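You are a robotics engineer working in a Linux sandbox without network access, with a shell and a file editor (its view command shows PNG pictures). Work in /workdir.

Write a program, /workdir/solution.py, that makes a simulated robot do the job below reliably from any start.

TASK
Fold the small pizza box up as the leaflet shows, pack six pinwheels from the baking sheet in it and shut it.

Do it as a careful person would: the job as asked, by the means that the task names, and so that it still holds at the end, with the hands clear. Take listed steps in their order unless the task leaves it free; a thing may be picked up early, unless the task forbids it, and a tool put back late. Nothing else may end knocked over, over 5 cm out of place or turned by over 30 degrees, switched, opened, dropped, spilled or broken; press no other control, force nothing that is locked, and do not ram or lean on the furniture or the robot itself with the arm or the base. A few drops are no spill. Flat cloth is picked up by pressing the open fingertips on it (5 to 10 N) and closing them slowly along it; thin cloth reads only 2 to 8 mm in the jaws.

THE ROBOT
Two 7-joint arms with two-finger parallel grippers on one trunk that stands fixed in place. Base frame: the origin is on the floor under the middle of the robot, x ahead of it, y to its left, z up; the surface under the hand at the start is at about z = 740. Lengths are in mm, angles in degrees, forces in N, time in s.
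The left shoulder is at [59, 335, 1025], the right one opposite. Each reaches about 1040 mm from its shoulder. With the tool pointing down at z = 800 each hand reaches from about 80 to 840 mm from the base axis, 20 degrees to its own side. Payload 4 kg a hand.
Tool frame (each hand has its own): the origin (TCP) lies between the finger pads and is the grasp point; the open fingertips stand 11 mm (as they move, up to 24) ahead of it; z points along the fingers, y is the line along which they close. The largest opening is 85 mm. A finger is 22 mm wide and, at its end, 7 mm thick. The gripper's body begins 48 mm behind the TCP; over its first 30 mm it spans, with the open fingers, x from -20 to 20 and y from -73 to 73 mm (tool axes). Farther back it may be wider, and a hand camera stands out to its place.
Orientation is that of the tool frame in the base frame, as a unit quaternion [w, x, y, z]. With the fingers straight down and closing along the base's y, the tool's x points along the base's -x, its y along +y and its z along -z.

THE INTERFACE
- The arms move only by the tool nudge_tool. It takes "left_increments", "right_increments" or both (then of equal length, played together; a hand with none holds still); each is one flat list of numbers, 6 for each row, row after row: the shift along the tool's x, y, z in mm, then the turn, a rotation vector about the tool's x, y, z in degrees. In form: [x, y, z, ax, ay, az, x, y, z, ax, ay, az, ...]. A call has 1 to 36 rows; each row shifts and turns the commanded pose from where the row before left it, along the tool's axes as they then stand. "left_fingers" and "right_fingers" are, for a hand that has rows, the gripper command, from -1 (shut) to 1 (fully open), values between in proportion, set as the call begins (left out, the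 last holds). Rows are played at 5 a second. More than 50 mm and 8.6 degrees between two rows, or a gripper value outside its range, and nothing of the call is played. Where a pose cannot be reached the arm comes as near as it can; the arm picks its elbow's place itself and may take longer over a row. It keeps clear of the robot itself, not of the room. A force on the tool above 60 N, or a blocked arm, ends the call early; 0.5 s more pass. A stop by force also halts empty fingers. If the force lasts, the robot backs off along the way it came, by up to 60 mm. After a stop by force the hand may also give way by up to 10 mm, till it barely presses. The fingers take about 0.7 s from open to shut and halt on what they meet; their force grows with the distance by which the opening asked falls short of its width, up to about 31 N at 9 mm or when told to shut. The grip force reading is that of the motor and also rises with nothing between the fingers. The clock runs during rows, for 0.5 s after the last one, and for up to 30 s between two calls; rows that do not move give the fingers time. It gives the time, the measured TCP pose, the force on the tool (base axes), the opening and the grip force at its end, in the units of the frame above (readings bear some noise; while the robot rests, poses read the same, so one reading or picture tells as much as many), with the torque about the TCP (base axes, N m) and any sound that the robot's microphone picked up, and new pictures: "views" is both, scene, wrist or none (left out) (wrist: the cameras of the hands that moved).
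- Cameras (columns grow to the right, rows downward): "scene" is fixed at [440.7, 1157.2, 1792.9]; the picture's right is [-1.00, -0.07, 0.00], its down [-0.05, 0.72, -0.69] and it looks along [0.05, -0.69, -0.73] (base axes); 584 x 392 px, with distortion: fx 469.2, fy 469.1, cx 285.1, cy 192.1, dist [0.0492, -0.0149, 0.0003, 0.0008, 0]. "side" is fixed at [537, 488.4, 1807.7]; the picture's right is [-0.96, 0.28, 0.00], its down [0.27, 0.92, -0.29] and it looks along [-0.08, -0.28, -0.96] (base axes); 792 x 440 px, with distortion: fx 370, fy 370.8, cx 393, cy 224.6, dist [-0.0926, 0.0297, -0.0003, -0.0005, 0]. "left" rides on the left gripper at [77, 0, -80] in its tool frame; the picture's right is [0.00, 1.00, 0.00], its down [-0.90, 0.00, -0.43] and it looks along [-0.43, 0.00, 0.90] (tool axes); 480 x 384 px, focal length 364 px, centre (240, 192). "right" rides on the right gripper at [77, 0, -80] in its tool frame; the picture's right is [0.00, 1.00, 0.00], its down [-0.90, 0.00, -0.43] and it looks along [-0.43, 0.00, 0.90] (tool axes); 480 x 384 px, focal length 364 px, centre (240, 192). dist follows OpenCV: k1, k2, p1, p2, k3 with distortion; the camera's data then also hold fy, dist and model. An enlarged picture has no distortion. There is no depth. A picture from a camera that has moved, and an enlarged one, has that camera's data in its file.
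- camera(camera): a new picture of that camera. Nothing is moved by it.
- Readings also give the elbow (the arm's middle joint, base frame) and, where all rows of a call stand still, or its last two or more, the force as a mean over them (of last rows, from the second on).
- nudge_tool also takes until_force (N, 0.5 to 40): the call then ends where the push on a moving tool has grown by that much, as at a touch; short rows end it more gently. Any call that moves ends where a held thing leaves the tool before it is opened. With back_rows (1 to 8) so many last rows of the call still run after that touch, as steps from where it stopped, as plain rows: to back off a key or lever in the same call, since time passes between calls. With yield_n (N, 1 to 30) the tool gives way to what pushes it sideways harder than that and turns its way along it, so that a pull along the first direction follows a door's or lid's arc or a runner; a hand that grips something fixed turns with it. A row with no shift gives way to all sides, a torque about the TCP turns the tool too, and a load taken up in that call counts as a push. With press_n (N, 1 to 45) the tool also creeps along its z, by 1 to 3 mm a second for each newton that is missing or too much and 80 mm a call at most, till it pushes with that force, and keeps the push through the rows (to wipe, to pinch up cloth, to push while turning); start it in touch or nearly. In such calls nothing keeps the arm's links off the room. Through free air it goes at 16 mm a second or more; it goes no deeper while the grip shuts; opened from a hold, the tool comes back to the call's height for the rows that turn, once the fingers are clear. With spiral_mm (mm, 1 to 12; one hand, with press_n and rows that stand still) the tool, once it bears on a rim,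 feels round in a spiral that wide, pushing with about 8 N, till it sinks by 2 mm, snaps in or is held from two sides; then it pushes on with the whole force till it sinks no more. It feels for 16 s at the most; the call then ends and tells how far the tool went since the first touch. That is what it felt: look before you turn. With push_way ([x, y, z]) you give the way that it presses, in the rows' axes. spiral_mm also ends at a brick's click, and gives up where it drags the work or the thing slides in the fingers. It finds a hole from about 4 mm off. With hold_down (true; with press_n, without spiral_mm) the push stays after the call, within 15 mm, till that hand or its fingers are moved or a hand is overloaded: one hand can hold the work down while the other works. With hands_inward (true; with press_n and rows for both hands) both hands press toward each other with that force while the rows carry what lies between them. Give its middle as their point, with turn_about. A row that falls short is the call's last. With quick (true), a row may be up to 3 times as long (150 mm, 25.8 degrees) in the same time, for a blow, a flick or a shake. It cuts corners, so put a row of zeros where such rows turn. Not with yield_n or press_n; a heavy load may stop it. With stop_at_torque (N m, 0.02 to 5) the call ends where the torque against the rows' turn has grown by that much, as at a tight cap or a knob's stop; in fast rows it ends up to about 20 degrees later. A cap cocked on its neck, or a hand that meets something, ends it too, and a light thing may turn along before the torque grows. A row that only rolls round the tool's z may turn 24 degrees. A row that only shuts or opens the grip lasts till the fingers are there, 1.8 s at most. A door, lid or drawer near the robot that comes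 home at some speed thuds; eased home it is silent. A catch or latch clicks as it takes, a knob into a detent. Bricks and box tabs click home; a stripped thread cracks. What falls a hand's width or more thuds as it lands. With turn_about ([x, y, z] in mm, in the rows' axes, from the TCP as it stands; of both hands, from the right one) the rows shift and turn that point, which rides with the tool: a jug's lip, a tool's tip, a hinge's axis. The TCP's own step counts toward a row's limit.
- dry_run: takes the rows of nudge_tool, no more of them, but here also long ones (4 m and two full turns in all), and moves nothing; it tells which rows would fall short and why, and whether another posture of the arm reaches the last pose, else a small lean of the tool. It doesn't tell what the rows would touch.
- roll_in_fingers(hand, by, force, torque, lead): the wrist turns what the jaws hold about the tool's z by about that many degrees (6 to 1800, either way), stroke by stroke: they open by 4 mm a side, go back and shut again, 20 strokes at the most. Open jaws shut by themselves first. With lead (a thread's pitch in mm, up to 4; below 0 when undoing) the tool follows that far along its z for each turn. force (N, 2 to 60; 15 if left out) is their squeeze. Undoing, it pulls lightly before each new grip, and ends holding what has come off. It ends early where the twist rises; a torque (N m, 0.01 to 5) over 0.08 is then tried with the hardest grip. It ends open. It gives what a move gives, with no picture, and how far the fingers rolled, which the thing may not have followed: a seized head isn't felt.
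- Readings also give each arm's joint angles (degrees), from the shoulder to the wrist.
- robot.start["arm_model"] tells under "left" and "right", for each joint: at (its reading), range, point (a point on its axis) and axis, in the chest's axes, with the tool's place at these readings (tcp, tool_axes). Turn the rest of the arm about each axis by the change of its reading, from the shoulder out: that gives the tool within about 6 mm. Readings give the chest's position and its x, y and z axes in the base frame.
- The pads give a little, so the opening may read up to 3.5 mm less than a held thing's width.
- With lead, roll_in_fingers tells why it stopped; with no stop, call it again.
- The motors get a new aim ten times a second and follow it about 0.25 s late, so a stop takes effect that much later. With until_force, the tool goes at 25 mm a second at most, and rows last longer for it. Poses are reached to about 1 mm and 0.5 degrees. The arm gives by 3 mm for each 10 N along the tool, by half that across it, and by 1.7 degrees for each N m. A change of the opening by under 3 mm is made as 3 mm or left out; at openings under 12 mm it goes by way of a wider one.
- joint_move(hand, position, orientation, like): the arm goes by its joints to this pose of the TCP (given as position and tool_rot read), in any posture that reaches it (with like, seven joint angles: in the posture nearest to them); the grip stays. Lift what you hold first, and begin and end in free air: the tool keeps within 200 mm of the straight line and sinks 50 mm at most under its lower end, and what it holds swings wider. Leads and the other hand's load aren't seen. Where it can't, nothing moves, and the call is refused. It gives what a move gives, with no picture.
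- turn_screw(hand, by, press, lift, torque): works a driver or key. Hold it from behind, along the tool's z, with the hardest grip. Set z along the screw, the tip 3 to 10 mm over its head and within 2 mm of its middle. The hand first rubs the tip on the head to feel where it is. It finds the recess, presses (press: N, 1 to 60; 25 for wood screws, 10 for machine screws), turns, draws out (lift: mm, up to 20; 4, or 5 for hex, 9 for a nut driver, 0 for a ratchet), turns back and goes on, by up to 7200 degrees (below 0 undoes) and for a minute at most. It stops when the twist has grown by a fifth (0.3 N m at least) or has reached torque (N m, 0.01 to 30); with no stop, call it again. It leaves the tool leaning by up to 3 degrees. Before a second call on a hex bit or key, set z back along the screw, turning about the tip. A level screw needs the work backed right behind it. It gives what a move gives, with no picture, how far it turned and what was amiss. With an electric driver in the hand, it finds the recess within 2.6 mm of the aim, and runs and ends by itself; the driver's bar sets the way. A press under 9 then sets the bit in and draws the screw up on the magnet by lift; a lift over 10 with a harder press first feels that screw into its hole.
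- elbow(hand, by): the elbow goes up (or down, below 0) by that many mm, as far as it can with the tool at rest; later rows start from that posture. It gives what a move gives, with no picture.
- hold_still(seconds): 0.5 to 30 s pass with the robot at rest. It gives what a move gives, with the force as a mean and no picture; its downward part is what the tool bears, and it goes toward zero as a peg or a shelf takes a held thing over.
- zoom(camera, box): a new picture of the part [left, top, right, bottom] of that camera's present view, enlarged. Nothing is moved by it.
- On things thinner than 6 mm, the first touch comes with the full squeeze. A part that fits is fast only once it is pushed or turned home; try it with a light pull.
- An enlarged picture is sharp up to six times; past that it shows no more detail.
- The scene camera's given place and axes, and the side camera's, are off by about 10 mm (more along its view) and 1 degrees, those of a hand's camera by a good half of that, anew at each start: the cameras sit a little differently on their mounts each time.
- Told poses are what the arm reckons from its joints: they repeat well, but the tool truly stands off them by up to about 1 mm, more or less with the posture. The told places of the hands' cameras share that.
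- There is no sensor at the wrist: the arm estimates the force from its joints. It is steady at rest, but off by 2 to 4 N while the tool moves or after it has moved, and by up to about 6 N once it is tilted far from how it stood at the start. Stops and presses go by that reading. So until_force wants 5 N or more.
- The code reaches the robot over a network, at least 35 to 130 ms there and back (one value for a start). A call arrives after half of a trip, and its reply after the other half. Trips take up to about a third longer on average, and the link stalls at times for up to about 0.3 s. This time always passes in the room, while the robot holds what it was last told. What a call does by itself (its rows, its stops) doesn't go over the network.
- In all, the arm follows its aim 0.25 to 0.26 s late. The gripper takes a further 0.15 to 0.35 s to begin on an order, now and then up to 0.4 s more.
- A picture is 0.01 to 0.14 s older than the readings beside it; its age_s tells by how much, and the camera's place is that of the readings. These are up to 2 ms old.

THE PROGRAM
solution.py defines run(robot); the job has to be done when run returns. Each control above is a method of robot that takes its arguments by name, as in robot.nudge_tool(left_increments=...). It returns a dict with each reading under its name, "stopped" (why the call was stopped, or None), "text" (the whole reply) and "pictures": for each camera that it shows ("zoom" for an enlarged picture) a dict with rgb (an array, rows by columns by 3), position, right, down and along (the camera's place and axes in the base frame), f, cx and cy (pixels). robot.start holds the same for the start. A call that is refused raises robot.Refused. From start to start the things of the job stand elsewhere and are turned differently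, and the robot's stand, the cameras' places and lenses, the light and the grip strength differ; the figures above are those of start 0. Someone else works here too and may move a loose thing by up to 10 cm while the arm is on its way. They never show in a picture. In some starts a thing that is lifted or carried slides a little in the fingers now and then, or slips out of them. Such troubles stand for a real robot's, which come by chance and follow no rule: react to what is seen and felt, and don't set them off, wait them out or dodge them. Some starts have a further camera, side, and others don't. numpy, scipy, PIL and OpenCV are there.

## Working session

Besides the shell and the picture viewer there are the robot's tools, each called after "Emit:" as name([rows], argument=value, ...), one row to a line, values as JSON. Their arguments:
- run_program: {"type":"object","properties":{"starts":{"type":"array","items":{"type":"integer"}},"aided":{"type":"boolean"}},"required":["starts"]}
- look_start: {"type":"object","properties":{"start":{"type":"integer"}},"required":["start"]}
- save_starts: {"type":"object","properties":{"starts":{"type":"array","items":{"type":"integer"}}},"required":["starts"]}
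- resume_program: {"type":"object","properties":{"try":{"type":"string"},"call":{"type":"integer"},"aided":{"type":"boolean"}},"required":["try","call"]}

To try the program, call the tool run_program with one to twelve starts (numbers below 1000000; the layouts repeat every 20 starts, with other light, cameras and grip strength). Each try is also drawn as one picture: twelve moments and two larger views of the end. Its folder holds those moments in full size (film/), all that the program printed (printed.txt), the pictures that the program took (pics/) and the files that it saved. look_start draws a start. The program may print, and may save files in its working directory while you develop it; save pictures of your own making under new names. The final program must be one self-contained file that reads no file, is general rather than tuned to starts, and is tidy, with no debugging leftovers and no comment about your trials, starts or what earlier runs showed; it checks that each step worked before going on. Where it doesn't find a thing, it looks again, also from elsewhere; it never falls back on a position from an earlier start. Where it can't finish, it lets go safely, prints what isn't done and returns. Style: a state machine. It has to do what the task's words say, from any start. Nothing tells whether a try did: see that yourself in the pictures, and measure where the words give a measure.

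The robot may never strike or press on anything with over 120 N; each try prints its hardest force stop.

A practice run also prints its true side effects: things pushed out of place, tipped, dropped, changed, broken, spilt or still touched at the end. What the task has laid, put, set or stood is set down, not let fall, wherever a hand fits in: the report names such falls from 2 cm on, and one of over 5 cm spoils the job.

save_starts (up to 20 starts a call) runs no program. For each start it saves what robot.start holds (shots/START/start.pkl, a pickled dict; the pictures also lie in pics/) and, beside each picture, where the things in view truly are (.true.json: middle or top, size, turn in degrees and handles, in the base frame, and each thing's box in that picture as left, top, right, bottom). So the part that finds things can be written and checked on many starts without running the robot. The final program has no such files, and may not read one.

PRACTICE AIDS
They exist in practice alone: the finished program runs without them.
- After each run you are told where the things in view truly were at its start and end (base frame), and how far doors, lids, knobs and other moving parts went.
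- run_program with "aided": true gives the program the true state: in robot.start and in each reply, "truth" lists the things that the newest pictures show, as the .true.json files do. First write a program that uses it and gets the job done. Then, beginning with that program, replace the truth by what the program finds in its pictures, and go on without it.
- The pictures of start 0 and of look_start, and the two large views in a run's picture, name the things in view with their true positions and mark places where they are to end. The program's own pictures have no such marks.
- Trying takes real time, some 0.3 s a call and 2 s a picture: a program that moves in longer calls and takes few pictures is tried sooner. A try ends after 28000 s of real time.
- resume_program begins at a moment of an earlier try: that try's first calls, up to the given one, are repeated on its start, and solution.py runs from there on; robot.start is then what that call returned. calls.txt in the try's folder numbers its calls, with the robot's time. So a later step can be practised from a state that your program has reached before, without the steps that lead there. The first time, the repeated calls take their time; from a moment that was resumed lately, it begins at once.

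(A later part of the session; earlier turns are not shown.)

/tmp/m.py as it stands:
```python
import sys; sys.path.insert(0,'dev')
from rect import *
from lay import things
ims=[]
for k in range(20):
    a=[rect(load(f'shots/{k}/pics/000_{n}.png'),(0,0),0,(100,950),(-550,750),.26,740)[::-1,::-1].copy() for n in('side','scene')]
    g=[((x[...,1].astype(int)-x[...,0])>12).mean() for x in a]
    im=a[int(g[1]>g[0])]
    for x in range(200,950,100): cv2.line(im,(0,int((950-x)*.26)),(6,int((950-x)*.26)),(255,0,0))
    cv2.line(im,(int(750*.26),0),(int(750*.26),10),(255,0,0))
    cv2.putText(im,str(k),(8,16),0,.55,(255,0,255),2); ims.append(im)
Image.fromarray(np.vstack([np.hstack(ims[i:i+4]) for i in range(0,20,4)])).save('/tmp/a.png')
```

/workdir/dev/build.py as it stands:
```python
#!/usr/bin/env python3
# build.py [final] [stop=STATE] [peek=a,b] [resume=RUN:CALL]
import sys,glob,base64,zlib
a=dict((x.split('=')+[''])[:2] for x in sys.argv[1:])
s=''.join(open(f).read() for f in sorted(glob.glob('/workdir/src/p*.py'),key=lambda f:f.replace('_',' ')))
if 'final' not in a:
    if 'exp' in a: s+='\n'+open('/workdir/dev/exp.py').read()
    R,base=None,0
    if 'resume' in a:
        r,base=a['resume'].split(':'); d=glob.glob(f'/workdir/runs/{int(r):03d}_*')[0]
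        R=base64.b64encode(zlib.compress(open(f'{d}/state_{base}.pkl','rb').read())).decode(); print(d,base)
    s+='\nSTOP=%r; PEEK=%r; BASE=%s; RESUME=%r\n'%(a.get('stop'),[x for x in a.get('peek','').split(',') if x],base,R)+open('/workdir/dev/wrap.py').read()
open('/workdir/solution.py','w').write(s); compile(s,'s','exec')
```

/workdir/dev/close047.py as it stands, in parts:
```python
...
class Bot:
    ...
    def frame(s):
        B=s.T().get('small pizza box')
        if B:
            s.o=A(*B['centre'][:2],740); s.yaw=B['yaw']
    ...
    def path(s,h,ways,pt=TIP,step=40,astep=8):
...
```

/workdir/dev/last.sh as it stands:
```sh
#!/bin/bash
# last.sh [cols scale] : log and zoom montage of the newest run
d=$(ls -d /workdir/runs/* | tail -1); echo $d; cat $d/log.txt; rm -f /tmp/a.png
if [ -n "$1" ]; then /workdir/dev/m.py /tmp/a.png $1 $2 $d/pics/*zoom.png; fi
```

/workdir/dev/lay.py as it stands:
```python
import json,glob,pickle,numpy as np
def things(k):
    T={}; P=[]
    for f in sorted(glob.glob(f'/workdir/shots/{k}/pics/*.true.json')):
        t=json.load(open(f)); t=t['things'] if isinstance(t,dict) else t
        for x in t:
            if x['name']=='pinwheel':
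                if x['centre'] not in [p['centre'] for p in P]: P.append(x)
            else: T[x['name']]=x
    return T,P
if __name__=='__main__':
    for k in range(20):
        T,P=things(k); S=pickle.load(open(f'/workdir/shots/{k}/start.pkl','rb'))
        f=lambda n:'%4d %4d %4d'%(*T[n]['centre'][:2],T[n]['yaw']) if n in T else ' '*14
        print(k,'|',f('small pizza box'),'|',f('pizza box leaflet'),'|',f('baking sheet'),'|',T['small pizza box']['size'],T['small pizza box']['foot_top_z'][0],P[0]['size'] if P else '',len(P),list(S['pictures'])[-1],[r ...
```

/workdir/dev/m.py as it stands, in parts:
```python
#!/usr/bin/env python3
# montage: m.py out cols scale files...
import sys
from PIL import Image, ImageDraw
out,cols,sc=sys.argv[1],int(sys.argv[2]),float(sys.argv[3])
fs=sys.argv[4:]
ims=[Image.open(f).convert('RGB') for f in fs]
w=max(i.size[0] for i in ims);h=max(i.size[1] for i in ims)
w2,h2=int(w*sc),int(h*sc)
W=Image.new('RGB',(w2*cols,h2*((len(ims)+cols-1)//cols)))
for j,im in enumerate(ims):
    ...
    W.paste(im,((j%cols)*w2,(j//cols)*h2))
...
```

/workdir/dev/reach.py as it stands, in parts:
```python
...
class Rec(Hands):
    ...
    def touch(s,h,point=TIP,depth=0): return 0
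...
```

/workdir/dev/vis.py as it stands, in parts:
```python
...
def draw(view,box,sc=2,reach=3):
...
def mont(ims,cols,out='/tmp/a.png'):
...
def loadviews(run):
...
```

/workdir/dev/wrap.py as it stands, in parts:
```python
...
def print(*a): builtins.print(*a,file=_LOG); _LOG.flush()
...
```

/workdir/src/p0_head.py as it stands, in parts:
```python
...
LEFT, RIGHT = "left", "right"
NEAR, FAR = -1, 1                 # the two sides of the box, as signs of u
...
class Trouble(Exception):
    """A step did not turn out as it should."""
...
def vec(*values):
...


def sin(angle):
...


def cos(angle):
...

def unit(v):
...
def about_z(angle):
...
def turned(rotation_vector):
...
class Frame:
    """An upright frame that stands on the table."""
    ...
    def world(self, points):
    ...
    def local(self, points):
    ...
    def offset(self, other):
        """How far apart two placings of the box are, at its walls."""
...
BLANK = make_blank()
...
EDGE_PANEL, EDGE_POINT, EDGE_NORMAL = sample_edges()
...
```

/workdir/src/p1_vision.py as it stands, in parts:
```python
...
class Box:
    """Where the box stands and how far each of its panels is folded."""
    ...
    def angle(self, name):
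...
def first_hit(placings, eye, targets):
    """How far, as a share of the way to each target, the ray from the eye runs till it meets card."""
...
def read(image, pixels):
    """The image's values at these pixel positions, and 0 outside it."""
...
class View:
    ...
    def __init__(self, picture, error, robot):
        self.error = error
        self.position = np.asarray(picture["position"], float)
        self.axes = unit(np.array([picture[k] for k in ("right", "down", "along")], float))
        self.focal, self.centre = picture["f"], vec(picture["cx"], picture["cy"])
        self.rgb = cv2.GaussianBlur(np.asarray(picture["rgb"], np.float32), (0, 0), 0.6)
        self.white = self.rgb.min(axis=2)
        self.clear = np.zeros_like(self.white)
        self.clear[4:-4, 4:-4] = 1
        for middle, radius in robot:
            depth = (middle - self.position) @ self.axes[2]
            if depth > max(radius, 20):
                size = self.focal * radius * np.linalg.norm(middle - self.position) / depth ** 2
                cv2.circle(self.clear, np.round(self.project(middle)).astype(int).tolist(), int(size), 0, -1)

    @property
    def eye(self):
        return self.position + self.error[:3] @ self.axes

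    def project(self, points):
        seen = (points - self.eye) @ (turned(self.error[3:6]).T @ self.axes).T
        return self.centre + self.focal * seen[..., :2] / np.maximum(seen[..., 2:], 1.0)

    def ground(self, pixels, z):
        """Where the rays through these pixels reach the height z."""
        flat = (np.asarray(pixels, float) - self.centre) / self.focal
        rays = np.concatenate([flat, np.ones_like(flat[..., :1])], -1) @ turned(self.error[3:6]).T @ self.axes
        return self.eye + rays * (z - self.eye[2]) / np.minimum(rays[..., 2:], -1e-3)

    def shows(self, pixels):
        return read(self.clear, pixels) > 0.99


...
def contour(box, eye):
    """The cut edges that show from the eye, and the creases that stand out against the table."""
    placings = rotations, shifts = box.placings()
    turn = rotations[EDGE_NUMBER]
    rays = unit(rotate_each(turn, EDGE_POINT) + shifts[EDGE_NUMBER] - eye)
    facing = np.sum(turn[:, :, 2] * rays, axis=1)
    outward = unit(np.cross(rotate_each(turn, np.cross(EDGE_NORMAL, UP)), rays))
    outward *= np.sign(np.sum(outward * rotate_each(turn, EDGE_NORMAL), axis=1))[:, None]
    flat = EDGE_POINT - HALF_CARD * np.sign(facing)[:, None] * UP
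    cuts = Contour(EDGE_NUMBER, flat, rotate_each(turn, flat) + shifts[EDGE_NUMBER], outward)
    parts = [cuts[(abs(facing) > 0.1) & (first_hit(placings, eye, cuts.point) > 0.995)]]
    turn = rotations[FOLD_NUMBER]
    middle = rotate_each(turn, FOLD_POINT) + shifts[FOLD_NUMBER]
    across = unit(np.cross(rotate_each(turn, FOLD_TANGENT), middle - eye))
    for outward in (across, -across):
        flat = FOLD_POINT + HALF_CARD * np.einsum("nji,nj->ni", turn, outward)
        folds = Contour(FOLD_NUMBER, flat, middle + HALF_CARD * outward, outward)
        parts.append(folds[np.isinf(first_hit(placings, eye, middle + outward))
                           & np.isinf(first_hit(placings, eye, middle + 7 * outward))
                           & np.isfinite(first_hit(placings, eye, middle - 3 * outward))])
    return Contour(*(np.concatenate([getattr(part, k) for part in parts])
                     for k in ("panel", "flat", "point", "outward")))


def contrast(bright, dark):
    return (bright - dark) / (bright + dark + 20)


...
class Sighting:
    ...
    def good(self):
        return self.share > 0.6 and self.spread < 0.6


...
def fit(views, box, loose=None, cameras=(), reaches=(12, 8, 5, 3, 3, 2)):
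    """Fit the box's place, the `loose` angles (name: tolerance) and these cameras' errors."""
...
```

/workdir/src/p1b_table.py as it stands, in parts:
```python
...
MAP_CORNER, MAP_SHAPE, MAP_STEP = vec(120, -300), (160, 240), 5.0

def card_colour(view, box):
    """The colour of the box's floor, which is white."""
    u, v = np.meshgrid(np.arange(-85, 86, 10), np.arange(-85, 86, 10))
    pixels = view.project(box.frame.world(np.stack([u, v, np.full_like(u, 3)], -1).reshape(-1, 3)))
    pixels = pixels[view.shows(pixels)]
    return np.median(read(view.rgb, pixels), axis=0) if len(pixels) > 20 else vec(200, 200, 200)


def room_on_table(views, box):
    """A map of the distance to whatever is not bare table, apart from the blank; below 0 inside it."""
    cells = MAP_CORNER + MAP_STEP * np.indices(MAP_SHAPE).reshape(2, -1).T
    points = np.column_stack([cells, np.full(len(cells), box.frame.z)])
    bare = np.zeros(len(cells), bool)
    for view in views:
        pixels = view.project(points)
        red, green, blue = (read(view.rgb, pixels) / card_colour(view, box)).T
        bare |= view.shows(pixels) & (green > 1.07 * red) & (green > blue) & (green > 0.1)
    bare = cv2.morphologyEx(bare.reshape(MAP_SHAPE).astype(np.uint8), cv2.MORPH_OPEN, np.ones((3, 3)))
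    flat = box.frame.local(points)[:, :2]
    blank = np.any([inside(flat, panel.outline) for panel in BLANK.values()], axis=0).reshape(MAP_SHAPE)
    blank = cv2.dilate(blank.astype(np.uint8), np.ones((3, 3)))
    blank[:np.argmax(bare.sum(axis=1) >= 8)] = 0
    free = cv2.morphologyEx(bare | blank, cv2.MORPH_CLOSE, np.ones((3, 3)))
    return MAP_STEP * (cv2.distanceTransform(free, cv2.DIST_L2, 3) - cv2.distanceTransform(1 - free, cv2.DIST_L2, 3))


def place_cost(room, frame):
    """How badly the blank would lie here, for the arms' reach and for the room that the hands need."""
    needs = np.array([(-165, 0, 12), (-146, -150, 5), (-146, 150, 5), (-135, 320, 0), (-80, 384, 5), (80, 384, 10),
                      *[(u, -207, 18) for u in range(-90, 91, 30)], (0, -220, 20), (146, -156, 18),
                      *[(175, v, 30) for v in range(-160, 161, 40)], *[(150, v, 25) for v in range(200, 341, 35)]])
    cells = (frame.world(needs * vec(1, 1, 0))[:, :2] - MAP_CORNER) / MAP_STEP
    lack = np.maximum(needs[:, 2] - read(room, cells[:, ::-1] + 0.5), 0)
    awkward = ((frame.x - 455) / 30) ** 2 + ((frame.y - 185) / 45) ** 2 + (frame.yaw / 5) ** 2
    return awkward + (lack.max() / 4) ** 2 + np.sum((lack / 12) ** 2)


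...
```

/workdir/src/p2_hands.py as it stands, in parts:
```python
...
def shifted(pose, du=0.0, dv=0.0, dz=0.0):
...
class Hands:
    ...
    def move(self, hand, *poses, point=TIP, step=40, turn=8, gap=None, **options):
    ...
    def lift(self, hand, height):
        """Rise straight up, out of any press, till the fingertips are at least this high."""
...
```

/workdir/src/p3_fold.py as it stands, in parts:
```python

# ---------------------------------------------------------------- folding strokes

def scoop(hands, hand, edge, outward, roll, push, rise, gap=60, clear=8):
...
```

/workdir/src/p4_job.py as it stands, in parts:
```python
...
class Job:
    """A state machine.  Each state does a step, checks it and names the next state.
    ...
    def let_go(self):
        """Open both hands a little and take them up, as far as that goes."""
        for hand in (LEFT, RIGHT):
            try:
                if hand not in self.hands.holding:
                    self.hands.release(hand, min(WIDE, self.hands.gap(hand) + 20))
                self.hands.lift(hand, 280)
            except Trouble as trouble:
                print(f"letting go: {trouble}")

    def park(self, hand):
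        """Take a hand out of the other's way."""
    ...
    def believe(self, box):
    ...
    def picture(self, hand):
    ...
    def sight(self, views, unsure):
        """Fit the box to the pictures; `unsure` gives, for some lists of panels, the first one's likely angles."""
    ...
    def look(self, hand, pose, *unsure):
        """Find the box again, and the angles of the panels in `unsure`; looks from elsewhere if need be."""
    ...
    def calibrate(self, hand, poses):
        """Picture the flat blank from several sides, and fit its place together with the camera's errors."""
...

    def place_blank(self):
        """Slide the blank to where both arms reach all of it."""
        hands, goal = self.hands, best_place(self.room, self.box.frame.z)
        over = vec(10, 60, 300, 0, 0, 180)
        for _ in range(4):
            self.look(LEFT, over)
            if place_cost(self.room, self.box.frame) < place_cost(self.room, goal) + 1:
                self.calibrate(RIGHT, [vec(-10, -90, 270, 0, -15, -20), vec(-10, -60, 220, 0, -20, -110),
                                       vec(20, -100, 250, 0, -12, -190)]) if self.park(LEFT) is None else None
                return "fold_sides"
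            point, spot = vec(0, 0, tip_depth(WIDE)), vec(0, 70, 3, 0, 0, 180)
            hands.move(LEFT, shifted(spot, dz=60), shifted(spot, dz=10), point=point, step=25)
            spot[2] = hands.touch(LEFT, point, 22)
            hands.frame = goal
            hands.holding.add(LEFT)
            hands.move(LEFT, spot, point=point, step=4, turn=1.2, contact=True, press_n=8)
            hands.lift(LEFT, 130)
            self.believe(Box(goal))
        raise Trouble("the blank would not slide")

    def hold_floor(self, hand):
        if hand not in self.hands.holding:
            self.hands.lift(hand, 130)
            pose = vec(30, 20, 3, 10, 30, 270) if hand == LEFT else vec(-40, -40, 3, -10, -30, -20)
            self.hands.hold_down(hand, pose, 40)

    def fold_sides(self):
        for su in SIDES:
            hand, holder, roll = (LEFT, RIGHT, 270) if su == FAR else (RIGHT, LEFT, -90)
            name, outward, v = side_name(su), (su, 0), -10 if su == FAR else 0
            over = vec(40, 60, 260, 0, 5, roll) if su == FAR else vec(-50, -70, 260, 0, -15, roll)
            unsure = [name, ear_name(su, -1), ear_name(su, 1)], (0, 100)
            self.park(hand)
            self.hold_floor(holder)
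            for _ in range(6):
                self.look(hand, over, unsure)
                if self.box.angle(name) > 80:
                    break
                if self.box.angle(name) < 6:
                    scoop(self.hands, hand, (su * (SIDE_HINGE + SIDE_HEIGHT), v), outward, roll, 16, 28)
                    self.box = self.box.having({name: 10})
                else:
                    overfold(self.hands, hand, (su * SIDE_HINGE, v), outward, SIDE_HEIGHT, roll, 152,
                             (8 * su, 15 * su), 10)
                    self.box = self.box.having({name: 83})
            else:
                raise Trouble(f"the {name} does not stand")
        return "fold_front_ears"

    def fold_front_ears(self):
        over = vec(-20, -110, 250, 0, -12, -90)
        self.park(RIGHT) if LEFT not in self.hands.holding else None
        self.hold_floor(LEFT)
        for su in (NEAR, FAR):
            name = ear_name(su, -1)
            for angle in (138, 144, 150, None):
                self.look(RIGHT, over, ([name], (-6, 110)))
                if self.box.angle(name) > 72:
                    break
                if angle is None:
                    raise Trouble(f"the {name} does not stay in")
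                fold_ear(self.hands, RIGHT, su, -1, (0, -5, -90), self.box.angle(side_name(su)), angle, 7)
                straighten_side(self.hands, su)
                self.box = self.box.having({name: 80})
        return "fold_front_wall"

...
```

```bash
cd /workdir; python3 - <<'E'
s=open('src/p1_vision.py').read()
s=s.replace("""    parts = [cuts[(abs(facing) > 0.1) & (first_hit(placings, eye, cuts.point) > 0.995)]]
""","""    parts = [cuts[(abs(facing) > 0.1) & (first_hit(placings, eye, cuts.point) > 0.995)
                  & (first_hit(placings, eye, cuts.point + 4.5 * outward) > 1.02)]]
""")
open('src/p1_vision.py','w').write(s)

s=open('src/p1b_table.py').read()
i=s.index("def place_cost")
s=s[:i]+'''OUTLINE_NEEDS = np.column_stack([EDGE_POINT[::6, :2], np.full(len(EDGE_POINT[::6]), 8)])
WORK_NEEDS = np.array([(-165, 0, 12), (-146, -150, 5), (-146, 150, 5), (-135, 320, 0), (-80, 384, 5), (80, 384, 10),
                       *[(u, -207, 18) for u in range(-90, 91, 30)], (0, -220, 20), (146, -156, 18),
                       *[(175, v, 30) for v in range(-160, 161, 40)], *[(150, v, 25) for v in range(200, 341, 35)]])


def crowding(room, frame, needs):
    """How far the room falls short of the needs: rows of (u, v, clearance) in this frame."""
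    cells = (frame.world(needs * vec(1, 1, 0))[:, :2] - MAP_CORNER) / MAP_STEP
    lack = np.maximum(needs[:, 2] - read(room, cells[:, ::-1] + 0.5), 0)
    return (lack.max() / 4) ** 2 + np.sum((lack / 12) ** 2)


def place_cost(room, frame):
    """How badly the blank would lie here, for the arms' reach and for the room that the hands need."""
    awkward = ((frame.x - 455) / 30) ** 2 + ((frame.y - 185) / 45) ** 2 + (frame.yaw / 5) ** 2
    return awkward + crowding(room, frame, WORK_NEEDS)


def places(yaws):
    return (Frame(x, y, yaw) for x in range(380, 601, 5) for y in range(80, 331, 10) for yaw in yaws)


def best_place(room):
    return min(places(range(-12, 13, 3)), key=lambda frame: place_cost(room, frame))


def turning_place(room, start, goal):
    """A place on the way at which the blank has room to turn to the goal's yaw."""
    def cost(frame):
        ways = [math.hypot(frame.x - end.x, frame.y - end.y) for end in (start, goal)]
        return (ways[0] / 60 + ways[1] / 90 + ((frame.x - 470) / 60) ** 2
                + max(crowding(room, replace(frame, yaw=yaw), OUTLINE_NEEDS)
                      for yaw in np.linspace(start.yaw, goal.yaw, 4)))

    return min([start, *places([start.yaw])], key=cost)
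'''
open('src/p1b_table.py','w').write(s)

s=open('src/p3_fold.py').read()
s=s.replace('''# ---------------------------------------------------------------- folding strokes
''','''# ---------------------------------------------------------------- placing the blank

def slide_blank(hands, shift):
    """Draw the blank along under the left fingertips, which lag a little."""
    spot = vec(0, 70, 3, 0, 0, 180)
    hands.move(LEFT, shifted(spot, dz=60), gap=0)
    hands.move(LEFT, shifted(spot, dz=10), step=25)
    spot[2] = hands.touch(LEFT, depth=22)
    hands.holding.add(LEFT)
    hands.move(LEFT, shifted(spot, *(1.1 * shift + 4 * unit(shift))), step=5, contact=True, press_n=12)
    hands.lift(LEFT, 130)


def turn_blank(hands, angle):
    """Push the end of the flap sideways: the blank swings about a point near the middle of its floor."""
    su, pivot = (NEAR if angle < 0 else FAR), vec(0, -20, 0)
    lean = 22 if su == NEAR else 0

    def at(a, off, z):
        point = pivot + about_z(a) @ (vec(su * (88 + off), 367, z) - pivot)
        return vec(*point, lean * cos(a), lean * sin(a), 270 + a)

    hands.move(LEFT, at(0, 12, 110), gap=0)
    hands.move(LEFT, at(0, 12, 12), step=25)
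    z = hands.touch(LEFT, depth=20) - 0.5
    hands.move(LEFT, *[at(a, 0, z) for a in np.linspace(0, angle, 8)], step=8, contact=True)
    hands.move(LEFT, at(angle, 8, z + 6), at(angle, 8, 130), step=30)


# ---------------------------------------------------------------- folding strokes
''')
open('src/p3_fold.py','w').write(s)

s=open('src/p4_job.py').read()
i=s.index("    def place_blank"); j=s.index("    def hold_floor")
s=s[:i]+'''    def place_blank(self):
        """Bring the blank to where both arms reach all of it."""
        goal = best_place(self.room)
        for _ in range(8):
            self.look(LEFT, vec(10, 60, 300, 0, 0, 180))
            now = self.box.frame
            if place_cost(self.room, now) < place_cost(self.room, goal) + 1.5:
                return "calibrate_right"
            turn = goal.yaw - now.yaw
            then = turning_place(self.room, now, goal) if abs(turn) > 3 else replace(goal, yaw=now.yaw)
            if abs(turn) > 3 and now.offset(then) < 20:
                turn_blank(self.hands, turn)
                then = replace(now, yaw=goal.yaw)
            else:
                slide_blank(self.hands, now.local((then.x, then.y, 0))[:2])
            self.believe(Box(then))
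        raise Trouble("the blank does not go where it is pushed")

    def calibrate_right(self):
        self.park(LEFT)
        self.calibrate(RIGHT, [vec(-10, -90, 270, 0, -15, -20), vec(-10, -60, 220, 0, -20, -110),
                               vec(20, -100, 250, 0, -12, -190)])
        return "fold_sides"

'''+s[j:]
s=s.replace("""        self.park(RIGHT) if LEFT not in self.hands.holding else None
        self.hold_floor(LEFT)
""","""        self.hold_floor(LEFT)
""")
s=s.replace('''        if hand not in self.hands.holding:
            self.hands.lift(hand, 130)
            pose =''','''        if hand not in self.hands.holding:
            self.park(LEFT if hand == RIGHT else RIGHT)
            self.hands.lift(hand, 130)
            pose =''')
s=s.replace("""            self.park(hand)
            self.hold_floor(holder)
""","""            self.hold_floor(holder)
""")
open('src/p4_job.py','w').write(s)
E
python3 /tmp/t.py | head -7 | cut -c1-150; dev/build.py stop=fold_front_ears
```

```text
Frame(x=np.float64(487.23769834555384), y=np.float64(182.76081439161447), yaw=np.float64(28.38829502304288), z=740.0) [-2.03  3.19  9.07  0.77  0.06  
0 487.2 182.9 28.4 fabaeau+ -1.2, fabaeav+ -0.3, fafreau+ -1.3, fasiu+ -0.2, fawiu+ -0.1, fawiv+ 0.4, flu+ -0.1, flv+ 0.1, inwau- 0.2, inwav- -0.2, ne
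1 487.2 182.7 28.3 fabaeau+ -1.4, fabaeav+ -0.4, fafreau+ -1.5, fafreav- -0.1, fasiu+ -0.4, inwau+ -0.2, inwav- -0.2, nebaeau- -1.9, nebaeav+ -0.5, ne
2 487.1 182.8 28.4 fawiv+ -0.5, flu+ -0.1, flu- 0.0, flv+ -0.1, nebaeau- -1.4, nebaeav+ -1.0, nesiu- -0.2, newiu- -0.1, newiv+ 0.4
3 487.2 182.7 28.4 fabaeau+ -1.8, fafreau+ -1.6, fafreav- -0.5, fasiu+ -0.4, inwau+ -0.2, inwau- 0.3, inwav- -0.2, nebaeau- -1.8, nefreau- -1.2, nefre
4 487.5 182.8 28.3 inwau+ -0.1, inwau- 0.1, inwav- -0.2, nefreau- -0.9, nefreav- -0.3, nesiu- -0.4
5 487.2 182.9 28.5 inwau- 0.1, inwav- -0.3, nebaeau- -1.2, nebaeav+ -0.5, nefreau- -1.4, nefreav- -0.3, nesiu- -0.3, newiu- 0.1, newiv+ 0.8
```

Emit:
run_program(starts=[10], aided=true)

```text
start 10: the program ran to its end; ended at 448 s after 245 calls; force stops 0; side effects: none; picture: runs/050_start10/film.png
truly, at the start (base frame, mm): small pizza box middle [487.0, 183.0, 741.0], turned 28.0 degrees; pinwheel middle [350.0, -148.0, 755.0], turned 4.0 degrees; small pizza box inside top [486.0, 184.0, 743.0], turned 28.0 degrees; pinwheel middle [416.0, -294.0, 755.0], turned 69.0 degrees; pinwheel middle [454.0, -189.0, 755.0], turned 15.0 degrees; pinwheel middle [421.0, -116.0, 755.0], turned 122.0 degrees; pinwheel middle [487.0, -262.0, 755.0], turned 125.0 degrees; pinwheel middle [383.0, -221.0, 755.0], turned -152.0 degrees; small pizza box front wall middle [547.0, 72.0, 741.0], turned to -0.0 degrees (shut 90.0, open 0.0); small pizza box wall top middle [560.0, 47.0, 741.0], turned to -0.0 degrees (shut 90.0, open 0.0); small pizza box inner wall middle [573.0, 23.0, 741.0], turned to 0.0 degrees (shut 90.0, open 0.0); baking sheet middle [418.0, -205.0, 744.0], turned 24.0 degrees; small pizza box left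 front ear middle [441.0, 13.0, 741.0], turned to -0.0 degrees (shut 90.0, open 0.0); small pizza box right front ear middle [654.0, 128.0, 741.0], turned to -0.0 degrees (shut 90.0, open 0.0); small pizza box left side middle [380.0, 125.0, 741.0], turned to 0.0 degrees (shut 90.0, open 0.0); pizza box leaflet middle [799.0, 135.0, 873.0], turned -87.0 degrees
truly, at the end (base frame, mm): small pizza box middle [449.0, 183.0, 742.0], turned 7.0 degrees; pinwheel middle [349.0, -149.0, 755.0], turned 4.0 degrees; small pizza box inside top [449.0, 185.0, 743.0], turned 7.0 degrees; pinwheel middle [416.0, -294.0, 755.0], turned 69.0 degrees; pinwheel middle [453.0, -189.0, 755.0], turned 15.0 degrees; pinwheel middle [420.0, -116.0, 755.0], turned 122.0 degrees; pinwheel middle [486.0, -262.0, 755.0], turned 126.0 degrees; pinwheel middle [382.0, -221.0, 755.0], turned -151.0 degrees; small pizza box right side middle [547.0, 195.0, 766.0], turned to 83.7 degrees (shut 90.0, open 0.0); small pizza box right back ear middle [533.0, 320.0, 766.0], turned to -1.0 degrees (shut 90.0, open 0.0); small pizza box left side middle [351.0, 171.0, 766.0], turned to 84.9 degrees (shut 90.0, open 0.0); small pizza box back wall middle [434.0, 308.0, 742.0], turned to -0.0 degrees (shut 90.0, open 0.0); small pizza box left back ear middle [332.0, 295.0, 766.0], turned to -7.7 degrees (shut 90.0, open 0.0); small pizza box right front ear middle [563.0, 69.0, 766.0], turned to -1.0 degrees (shut 90.0, open 0.0); small pizza box left front ear middle [362.0, 44.0, 766.0], turned to -7.8 degrees (shut 90.0, open 0.0); small pizza box front wall middle [464.0, 58.0, 742.0], turned to 0.0 degrees (shut 90.0, open 0.0)
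truly, parts that move: small pizza box front wall turns from 90 (shut) to 0 (open) degrees: -0 at the start, -0 to 0.1 on the way, 0 at the end; small pizza box wall top turns from 90 (shut) to 0 (open) degrees: -0 at the start, -0 to 0.1 on the way, 0.1 at the end; small pizza box inner wall turns from 90 (shut) to 0 (open) degrees: 0 at the start, 0 to 0.1 on the way, 0.1 at the end; small pizza box left front ear turns from 90 (shut) to 0 (open) degrees: -0 at the start, -20.2 to -0 on the way, -7.8 at the end; small pizza box right front ear turns from 90 (shut) to 0 (open) degrees: -0 at the start, -14.1 to -0 on the way, -1 at the end; small pizza box left side turns from 90 (shut) to 0 (open) degrees: 0 at the start, 0 to 143.3 on the way, 84.9 at the end; small pizza box right side turns from 90 (shut) to 0 (open) degrees: 0 at the start, 0 to 141.3 on the way, 83.7 at the end; small pizza box back wall turns from 90 (shut) to 0 (open) degrees: -0 at the start, -0 to -0 on the way, -0 at the end
```

```bash
cd /workdir; dev/last.sh
```

```text
/workdir/runs/050_start10
== find_blank call 0 t0 real0
 cal left [-2.99  3.22  8.85  0.76  0.2   0.25 -0.22] 487.4 182.8 28.4 d(0 -0 0)
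== place_blank call 16 t21 real19
 v5 c19 l 1.00 0.33 487.5 182.6 28.5 d(1 -0 0)
 v6 c28 l 1.00 0.35 516.4 138.9 28.3 d(1 -0 0)
 v7 c36 l 1.00 0.35 547.1 136.0 6.8 d(1 0 -0)
 v8 c45 l 1.00 0.34 490.2 160.7 12.3 d(1 -0 0)
 v9 c53 l 1.00 0.35 511.4 160.2 5.9 d(0 0 -0)
 v10 c62 l 1.00 0.35 444.6 178.1 6.9 d(1 0 -0)
== calibrate_right call 62 t103 real127
 cal right [ 2.63 -0.84 -6.1   0.15 -0.37  0.19 -0.18] 443.9 177.5 6.8 d(-0 -0 -0)
== fold_sides call 72 t118 real138
 v14 c80 l 0.96 0.42 445.6 178.5 7.0 d(1 -0 -0) FS=-1/0
 v15 c92 l 0.96 0.40 445.0 179.7 7.4 d(1 -1 0) FS=8/10
 v16 c102 l 0.98 0.43 445.3 180.7 7.4 d(0 -0 0) FS=84/84
 v17 c112 r 0.98 0.58 443.4 178.7 7.1 d(-1 -1 0) NS=-2/0
 v18 c124 r 1.00 0.46 450.0 179.5 7.5 d(0 -1 0) NS=5/10
 v19 c136 r 0.97 0.43 450.5 179.6 7.4 d(1 -0 0) NS=21/21
 v20 c146 r 0.78 0.70 450.5 179.1 7.4 d(0 -1 0) NS=85/85 NBE=0/-8
 v21 c149 r 0.78 0.70 450.5 179.1 7.4 d(0 -1 -1) NS=85/85 NBE=0/-8
 v22 c152 r 0.42 100.08 301.4 49.3 -26.0 d(-149 -131 -34) NS=0/85 NBE=0/-8
fold_sides: the box could not be made out
== fold_sides call 155 t292 real391
 v23 c163 l 0.84 0.64 448.5 181.1 7.6 d(1 -1 1) NFE=0/-8 FS=84/84
 v24 c166 l 0.83 0.50 448.4 181.3 7.6 d(1 -1 1) NFE=0/-8 FS=84/84
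 v25 c176 r 0.76 0.70 447.2 180.5 7.2 d(0 -1 0) NS=85/85 NBE=0/-8
 v26 c179 r 0.98 0.82 447.2 180.5 7.2 d(0 -1 0) NS=94/85 NBE=0/-8
 v27 c182 r 1.00 5.66 446.5 180.6 7.4 d(-0 -0 0) NS=0/85 NBE=0/-8
fold_sides: the box could not be made out
== fold_sides call 185 t344 real463
 v28 c193 l 0.84 0.66 449.0 182.4 7.4 d(1 -1 0) NFE=0/-8 FS=84/84
 v29 c196 l 0.84 0.50 449.1 182.4 7.4 d(1 -1 0) NFE=0/-8 FS=84/84
 v30 c206 r 0.97 0.88 448.3 181.5 7.0 d(0 -0 0) NS=94/85 NBE=0/-8
 v31 c209 r 0.94 0.72 448.5 181.5 7.0 d(1 -1 -0) NS=94/85 NBE=0/-8
 v32 c212 r 0.91 1.44 449.0 181.3 6.9 d(1 -1 -0) NS=92/85 NBE=0/-8
fold_sides: the box could not be made out
== fold_sides call 215 t396 real537
 v33 c223 l 0.83 0.65 450.0 183.0 7.2 d(1 -1 0) NFE=0/-8 FS=84/84
 v34 c226 l 0.84 0.50 450.0 183.5 7.2 d(1 -0 0) NFE=0/-8 FS=84/84
 v35 c236 r 0.78 0.70 449.2 182.1 6.9 d(0 -1 -0) NS=85/85 NBE=0/-8
 v36 c239 r 0.78 0.70 449.2 182.1 6.9 d(0 -1 -0) NS=85/85 NBE=0/-8
 v37 c242 r 0.00 153.62 450.0 183.5 7.2 d(1 1 0) NS=0/85 NBE=0/-8
fold_sides: the box could not be made out
Not done: fold sides and the steps after it.
end call 245 t448 real610
```

```bash
cd /workdir; cat > /tmp/t.py <<'E'
exec(open('/workdir/dev/vis.py').read())
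R=loadviews(sys.argv[1]); ims=[]
def truebox(r):
    A={n:t['now'] for n,t in r['T'].items() if 'now' in t}; return Box(r['B'].frame,{**r['B'].angles,**A})
for i in map(int,sys.argv[2:]):
    r=R[i]; b=fit([r['view']],truebox(r),reaches=(8,5,3,2)).box; ims.append(draw(r['view'],b,1,3))
mont(ims,3)
E
cp /tmp/t.py dev/show.py; python3 dev/show.py 50 15 16 18 20 21 22
```

```text
(no output)
```

View /tmp/a.png

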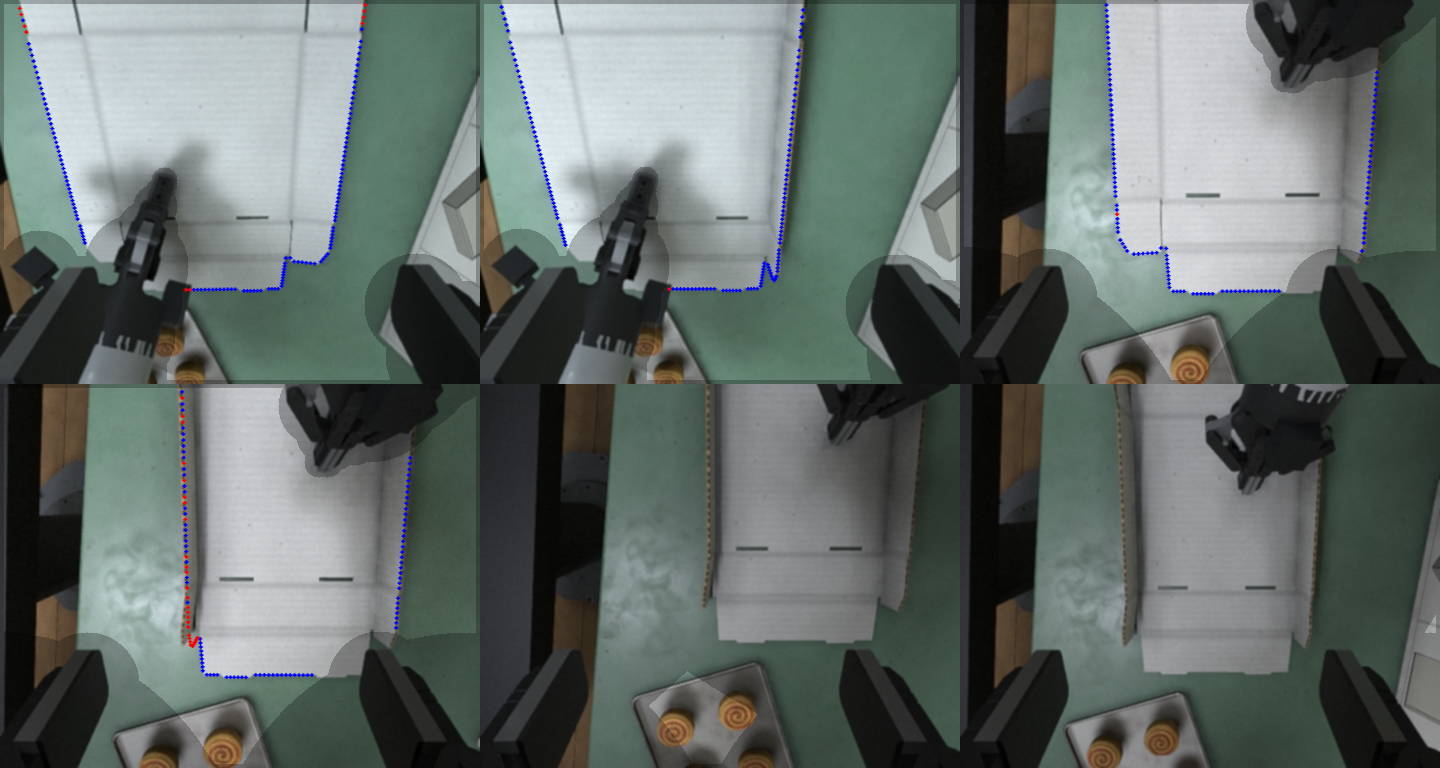

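```bash
cd /workdir; python3 - <<'E'
s=open('src/p1_vision.py').read()
i=s.index("        self.rgb = cv2.GaussianBlur"); j=s.index("    @property\n    def eye")
s=s[:i]+'''        rgb = cv2.GaussianBlur(np.asarray(picture["rgb"], np.float32), (0, 0), 0.6)
        least = rgb.min(axis=2)
        card = rgb[least >= np.percentile(least, 92)].mean(axis=0)
        self.rgb = rgb * (200 / np.maximum(card, 1))
        self.white = self.rgb.min(axis=2) - np.ptp(self.rgb, axis=2)
        rays = self.rays(np.indices(least.shape)[::-1, ::4, ::4].transpose(1, 2, 0) + 2.0)
        clear = np.ones(rays.shape[:2], np.float32)
        for middle, radius in robot:
            way = middle - self.eye
            if way @ way > (radius + 5) ** 2:
                clear[rays @ way > math.sqrt(way @ way - radius ** 2)] = 0
        self.clear = np.pad(np.kron(clear, np.ones((4, 4), np.float32))[4:-4, 4:-4], 4)

'''+s[j:]
i=s.index("    def ground("); j=s.index("    def shows(")
s=s[:i]+'''    def rays(self, pixels):
        flat = (np.asarray(pixels, float) - self.centre) / self.focal
        return unit(np.concatenate([flat, np.ones_like(flat[..., :1])], -1) @ turned(self.error[3:6]).T @ self.axes)

    def ground(self, pixels, z):
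        """Where the rays through these pixels reach the height z."""
        rays = self.rays(pixels)
        return self.eye + rays * (z - self.eye[2]) / np.minimum(rays[..., 2:], -1e-3)

'''+s[j:]
s=s.replace("return (bright - dark) / (bright + dark + 20)","return (bright - dark) / (abs(bright) + abs(dark) + 30)")
s=s.replace("self.spread < 0.6","self.spread < 1.5")
open('src/p1_vision.py','w').write(s)
s=open('src/p1b_table.py').read()
i=s.index("def card_colour"); j=s.index("def room_on_table")
s=s[:i]+s[j:]
s=s.replace("(read(view.rgb, pixels) / card_colour(view, box)).T","read(view.rgb, pixels).T").replace("(green > 0.1)","(green > 20)")
open('src/p1b_table.py','w').write(s)
E
cat > dev/resight.py <<'E'
# resight.py RUN [ids] : redo the sightings of a run offline
exec(open('/workdir/dev/vis.py').read())
for _p in ('p1b_table','p2_hands','p3_fold','p4_job'): exec(open(f'/workdir/src/{_p}.py').read())
def _ab(n): return ''.join(w[0] for w in n.split()).upper() if ' ' in n else n[:3].upper()
R=loadviews(sys.argv[1]); ids=list(map(int,sys.argv[2:])); ims=[]
for i,r in enumerate(R):
    if 'unsure' not in r or (ids and i not in ids): continue
    J=Job.__new__(Job); J.box=r['B']; t0=time.time(); s=J.sight([r['view']],r['unsure']); f=s.box.frame; b=r['T'].get('small pizza box')
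    t='v%d %.2f %.2f '%(i,s.share,s.spread)+('d(%.1f %.1f %.1f)'%(f.x-b['centre'][0],f.y-b['centre'][1],f.yaw-b['yaw']) if b else '')
    for n in BLANK:
        tr=r['T'].get(n,{}).get('now')
        if n in [u[0][0] for u in r['unsure']] or (tr is not None and abs(tr-s.box.angle(n))>4): t+=' %s=%.0f/%s(%.1f)'%(_ab(n),s.box.angle(n),'?' if tr is None else '%.0f'%tr,s.panel_shares.get(n,-1))
    print(t,'%.1fs'%(time.time()-t0)); ims.append(draw(r['view'],s.box,1,3))
if ids: mont(ims,3)
E
python3 dev/resight.py 50 | head -40 | sed -n '1p;7,24p'; python3 dev/resight.py 50 20 21 22 23 26 30 >/dev/null
```

```text
v5 1.00 0.34 d(0.5 -0.4 0.5) 0.1s
v14 0.97 0.41 d(0.6 -0.7 0.0) FS=-1/0(1.0) 0.5s
v15 0.97 0.40 d(1.1 -1.5 0.4) FS=8/10(1.0) 0.5s
v16 0.98 0.43 d(0.3 -0.6 0.4) FS=84/84(1.0) 0.5s
v17 0.99 0.55 d(-0.6 -1.3 0.1) NS=-2/0(1.0) 0.5s
v18 1.00 0.47 d(-0.1 -0.6 0.5) NS=5/10(1.0) 0.5s
v19 0.98 0.38 d(0.8 -0.5 0.4) NS=17/21(1.0) 0.7s
v20 0.88 0.62 d(0.3 -1.0 0.4) NS=85/85(1.0) NBE=0/-8(-1.0) 0.6s
v21 0.90 0.63 d(0.5 -0.8 -0.4) NS=85/85(1.0) NBE=0/-8(-1.0) 0.5s
v22 0.89 0.59 d(0.3 -1.1 -0.4) NS=85/85(1.0) NBE=0/-8(-1.0) 0.5s
v23 0.95 0.65 d(1.6 -1.1 0.6) NFE=0/-8(-1.0) FS=84/84(1.0) 0.5s
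v24 0.98 0.71 d(1.5 -0.6 0.6) NFE=0/-8(-1.0) FS=84/84(1.0) 0.5s
v25 0.88 0.62 d(0.0 -0.6 0.2) NS=85/85(1.0) NBE=0/-8(-1.0) 0.5s
v26 0.90 0.62 d(0.4 -0.5 0.3) NS=85/85(1.0) NBE=0/-8(-1.0) 0.5s
v27 0.89 0.60 d(0.6 -0.7 0.3) NS=85/85(1.0) NBE=0/-8(-1.0) 0.5s
v28 0.95 0.65 d(1.1 -0.9 0.4) NFE=0/-8(-1.0) FS=84/84(1.0) 0.5s
v29 0.98 0.70 d(1.3 -0.6 0.4) NFE=0/-8(-1.0) FS=84/84(1.0) 0.5s
v30 0.89 0.63 d(0.1 -0.5 0.1) NS=85/85(1.0) NBE=0/-8(-1.0) 0.5s
v31 0.89 0.64 d(0.4 -0.5 0.2) NS=85/85(1.0) NBE=0/-8(-1.0) 0.5s
```

View /tmp/a.png

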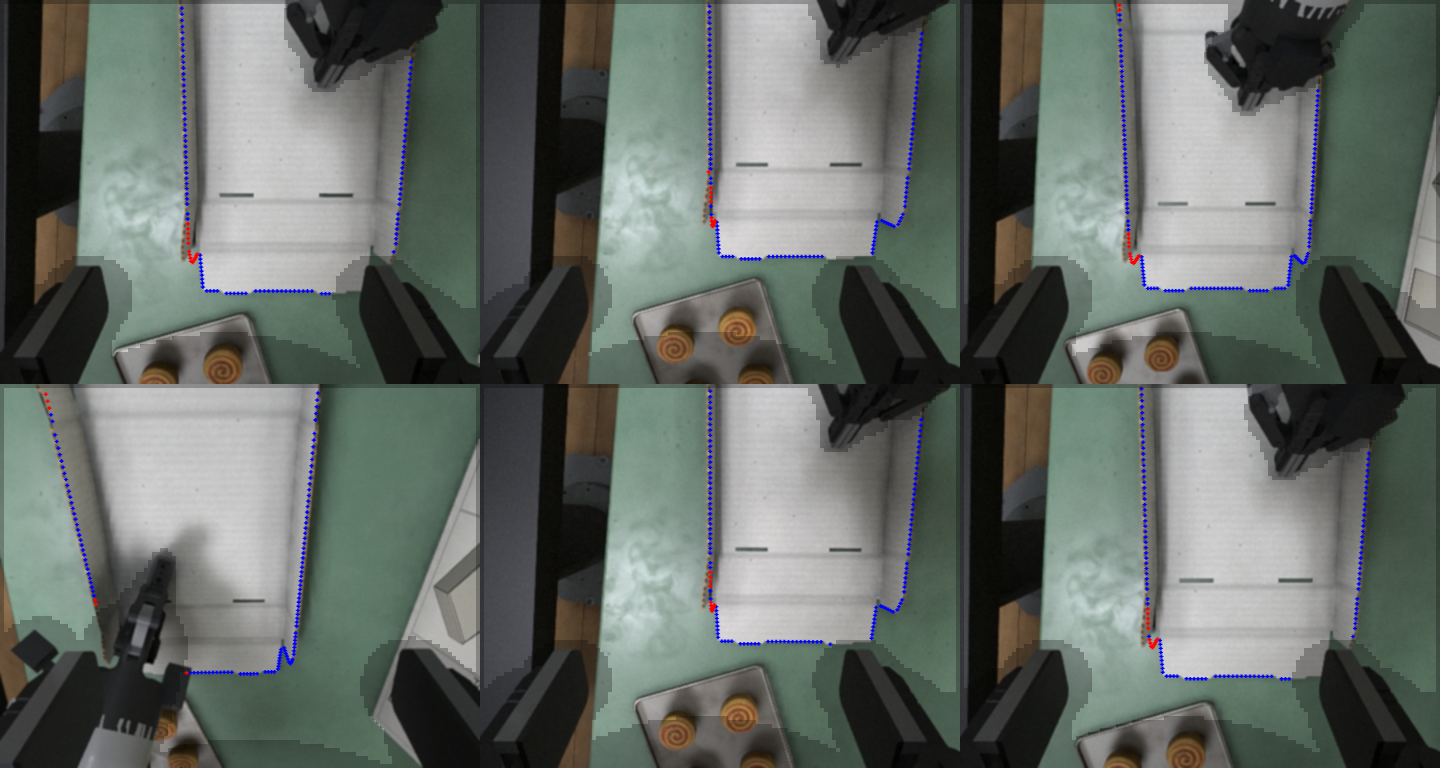

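```bash
cd /workdir; for r in 042 046; do sed -n '/^def run(robot)/,$p' runs/${r}_*/solution.py | cut -c1-260; done; python3 - <<'E'
import sys; sys.path.insert(0,'dev')
from lay import *
for k in range(20):
    T,P=things(k); c=np.array([p['centre'][:2] for p in P]); d=np.hypot(c[:,0]-59,c[:,1]+335)
    print(k,len(P),'d %d-%d'%(d.min(),d.max()),end='; ')
E
```

```text
def run(robot):
    b=Bot(robot); g=29
    b.go(R_,(-150,-80,280,-8,-14,-55),pt=Z0,f=fcmd(60),views='both'); b.frame()
    x=corner(1,g,0,55,250,out=30,back=32)
    b.go(L,(100,330,300,0,20,200),(*x[:2],260,*x[3:]),x,pt=Z0,f=fcmd(60))
    b.go(L,corner(1,g,0,55,158,out=30,back=32),pt=Z0,step=20); show(b,L,TIP,'under')
    b.go(L,*[corner(1,D,8*(D-30)/70,min(55,90-D+(D-30)*.28),158,out=22) for D in range(30,95,4)],pt=Z0,step=15,views='scene'); show(b,L,TIP,'raised'); b.snap((0,100,100),260)
    x=corner(-1,94,-8,-14,250,out=25,back=12)
    b.go(R_,(-150,60,330,-8,-14,-55),x,pt=Z0); b.go(R_,corner(-1,94,-8,-14,158,out=25,back=12),pt=Z0,step=20); show(b,R_,TIP,'R in')
    def C(D,out=0):
        k=max(0,(D-102)/40); s=158-30*min(k,1)
        return corner(1,D,8,8-8*min(k,1),s,out=out),corner(-1,D,-8,-14-10*min(k,1),s,out=out)
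    both(b,[C(94,22),C(94)],step=5); show(b,L,TIP,'wings'); b.snap((0,100,100),260)
    for D0 in (94,106,118,130):
        both(b,[C(D) for D in range(D0+3,D0+13,3)],views='scene'); show(b,L,TIP,'D%d'%(D0+12))
    b.snap((0,100,100),260)
    both(b,[C(146),C(150)]); both(b,[C(150,12)]); show(b,L,TIP,'out')
    b.snap((0,100,100),260)
def run(robot):
    b=Bot(robot); b.sync(L,235); b.sync(R_,-55)
    up=lambda x,d:(*(A(*x[:3])+d),*x[3:])
    x=on_lid(66,40,75,0.,(8,12,270),1)
    b.go(L,b.at(L)+A(5,20,60)); b.go(L,up(x,A(0,15,50)),up(x,A(0,5,10)),pt=Z0,f=-1); b.go(L,x,pt=Z0,step=3,views='scene'); show(b,L,TIP,'L on lid')
    b.go(R_,b.at(R_)+A(-5,10,70),(0,-110,190,0,-15,0),views='scene'); show(b,R_,TIP,'R off'); b.frame()
    V=lambda l,**k: flap_v(l,15,gap=36,**k)
    x=V(62,out=12,up=8); b.go(R_,up(x,A(0,-10,30)),x,pt=Z0,step=15,f=fcmd(36)); b.go(R_,V(66,out=10),V(70,out=8),pt=Z0,step=5,views='scene'); show(b,R_,TIP,'70')
    tp=A(0,0,tipz(70))
    b.go(L,b.at(L)+A(0,20,40),(0,130,100,0,0,270)); b.go(L,(0,130,30,0,0,270),(0,103+11+1,30,0,0,270),pt=tp,f=fcmd(70),step=20,views='scene'); show(b,L,TIP,'backstop')
    b.go(R_,V(70,fl=106),pt=Z0,step=3,views='scene'); show(b,R_,TIP,'flap in'); b.snap((0,0,50),200)
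    if b.ang('lid flap')<92: return
    for l in (74,78,80,82):
        b.go(R_,V(l,fl=104-(l-70)*.5),pt=Z0,step=3,views='scene'); show(b,R_,TIP,'lam%d'%l)
    b.snap((0,0,50),200)
    b.go(R_,V(82,out=6,fl=98),pt=Z0,step=3,views='scene'); show(b,R_,TIP,'out')
    b.go(R_,on_lid(82,0,175,36,(0,10,0),1),on_lid(83,0,140,36,(0,0,0),1),pt=Z0,step=5,views='scene'); show(b,R_,TIP,'level')
    for l in (86,88,90,91,92,93):
        b.go(R_,on_lid(l,0,140,36,(0,0,0),1),pt=Z0,step=3,views='scene'); show(b,R_,TIP,'press')
        if force(b,R_)[2]>12: break
    b.last=b.r.hold_still(seconds=8)
    b.go(R_,(0,-70,160,0,0,0),views='scene'); show(b,R_,TIP,'R off')
    b.go(L,(0,140,40),(0,160,200),views='scene'); show(b,R_,TIP,'L off')
    b.last=b.r.hold_still(seconds=20); b.go(R_,(0,-70,260,0,0,0),views='both'); show(b,R_,TIP,'later'); b.snap((0,0,50),200)
0 6 d 556-649; 1 6 d 340-502; 2 6 d 607-705; 3 6 d 380-494; 4 6 d 316-491; 5 6 d 456-634; 6 6 d 315-478; 7 6 d 289-459; 8 6 d 346-514; 9 6 d 309-485; 10 6 d 343-434; 11 6 d 328-495; 12 6 d 308-456; 13 6 d 337-487; 14 6 d 382-559; 15 6 d 416-576; 16 6 d 459-547; 17 6 d 320-482; 18 6 d 387-558; 19 6 d 321-499; 
```

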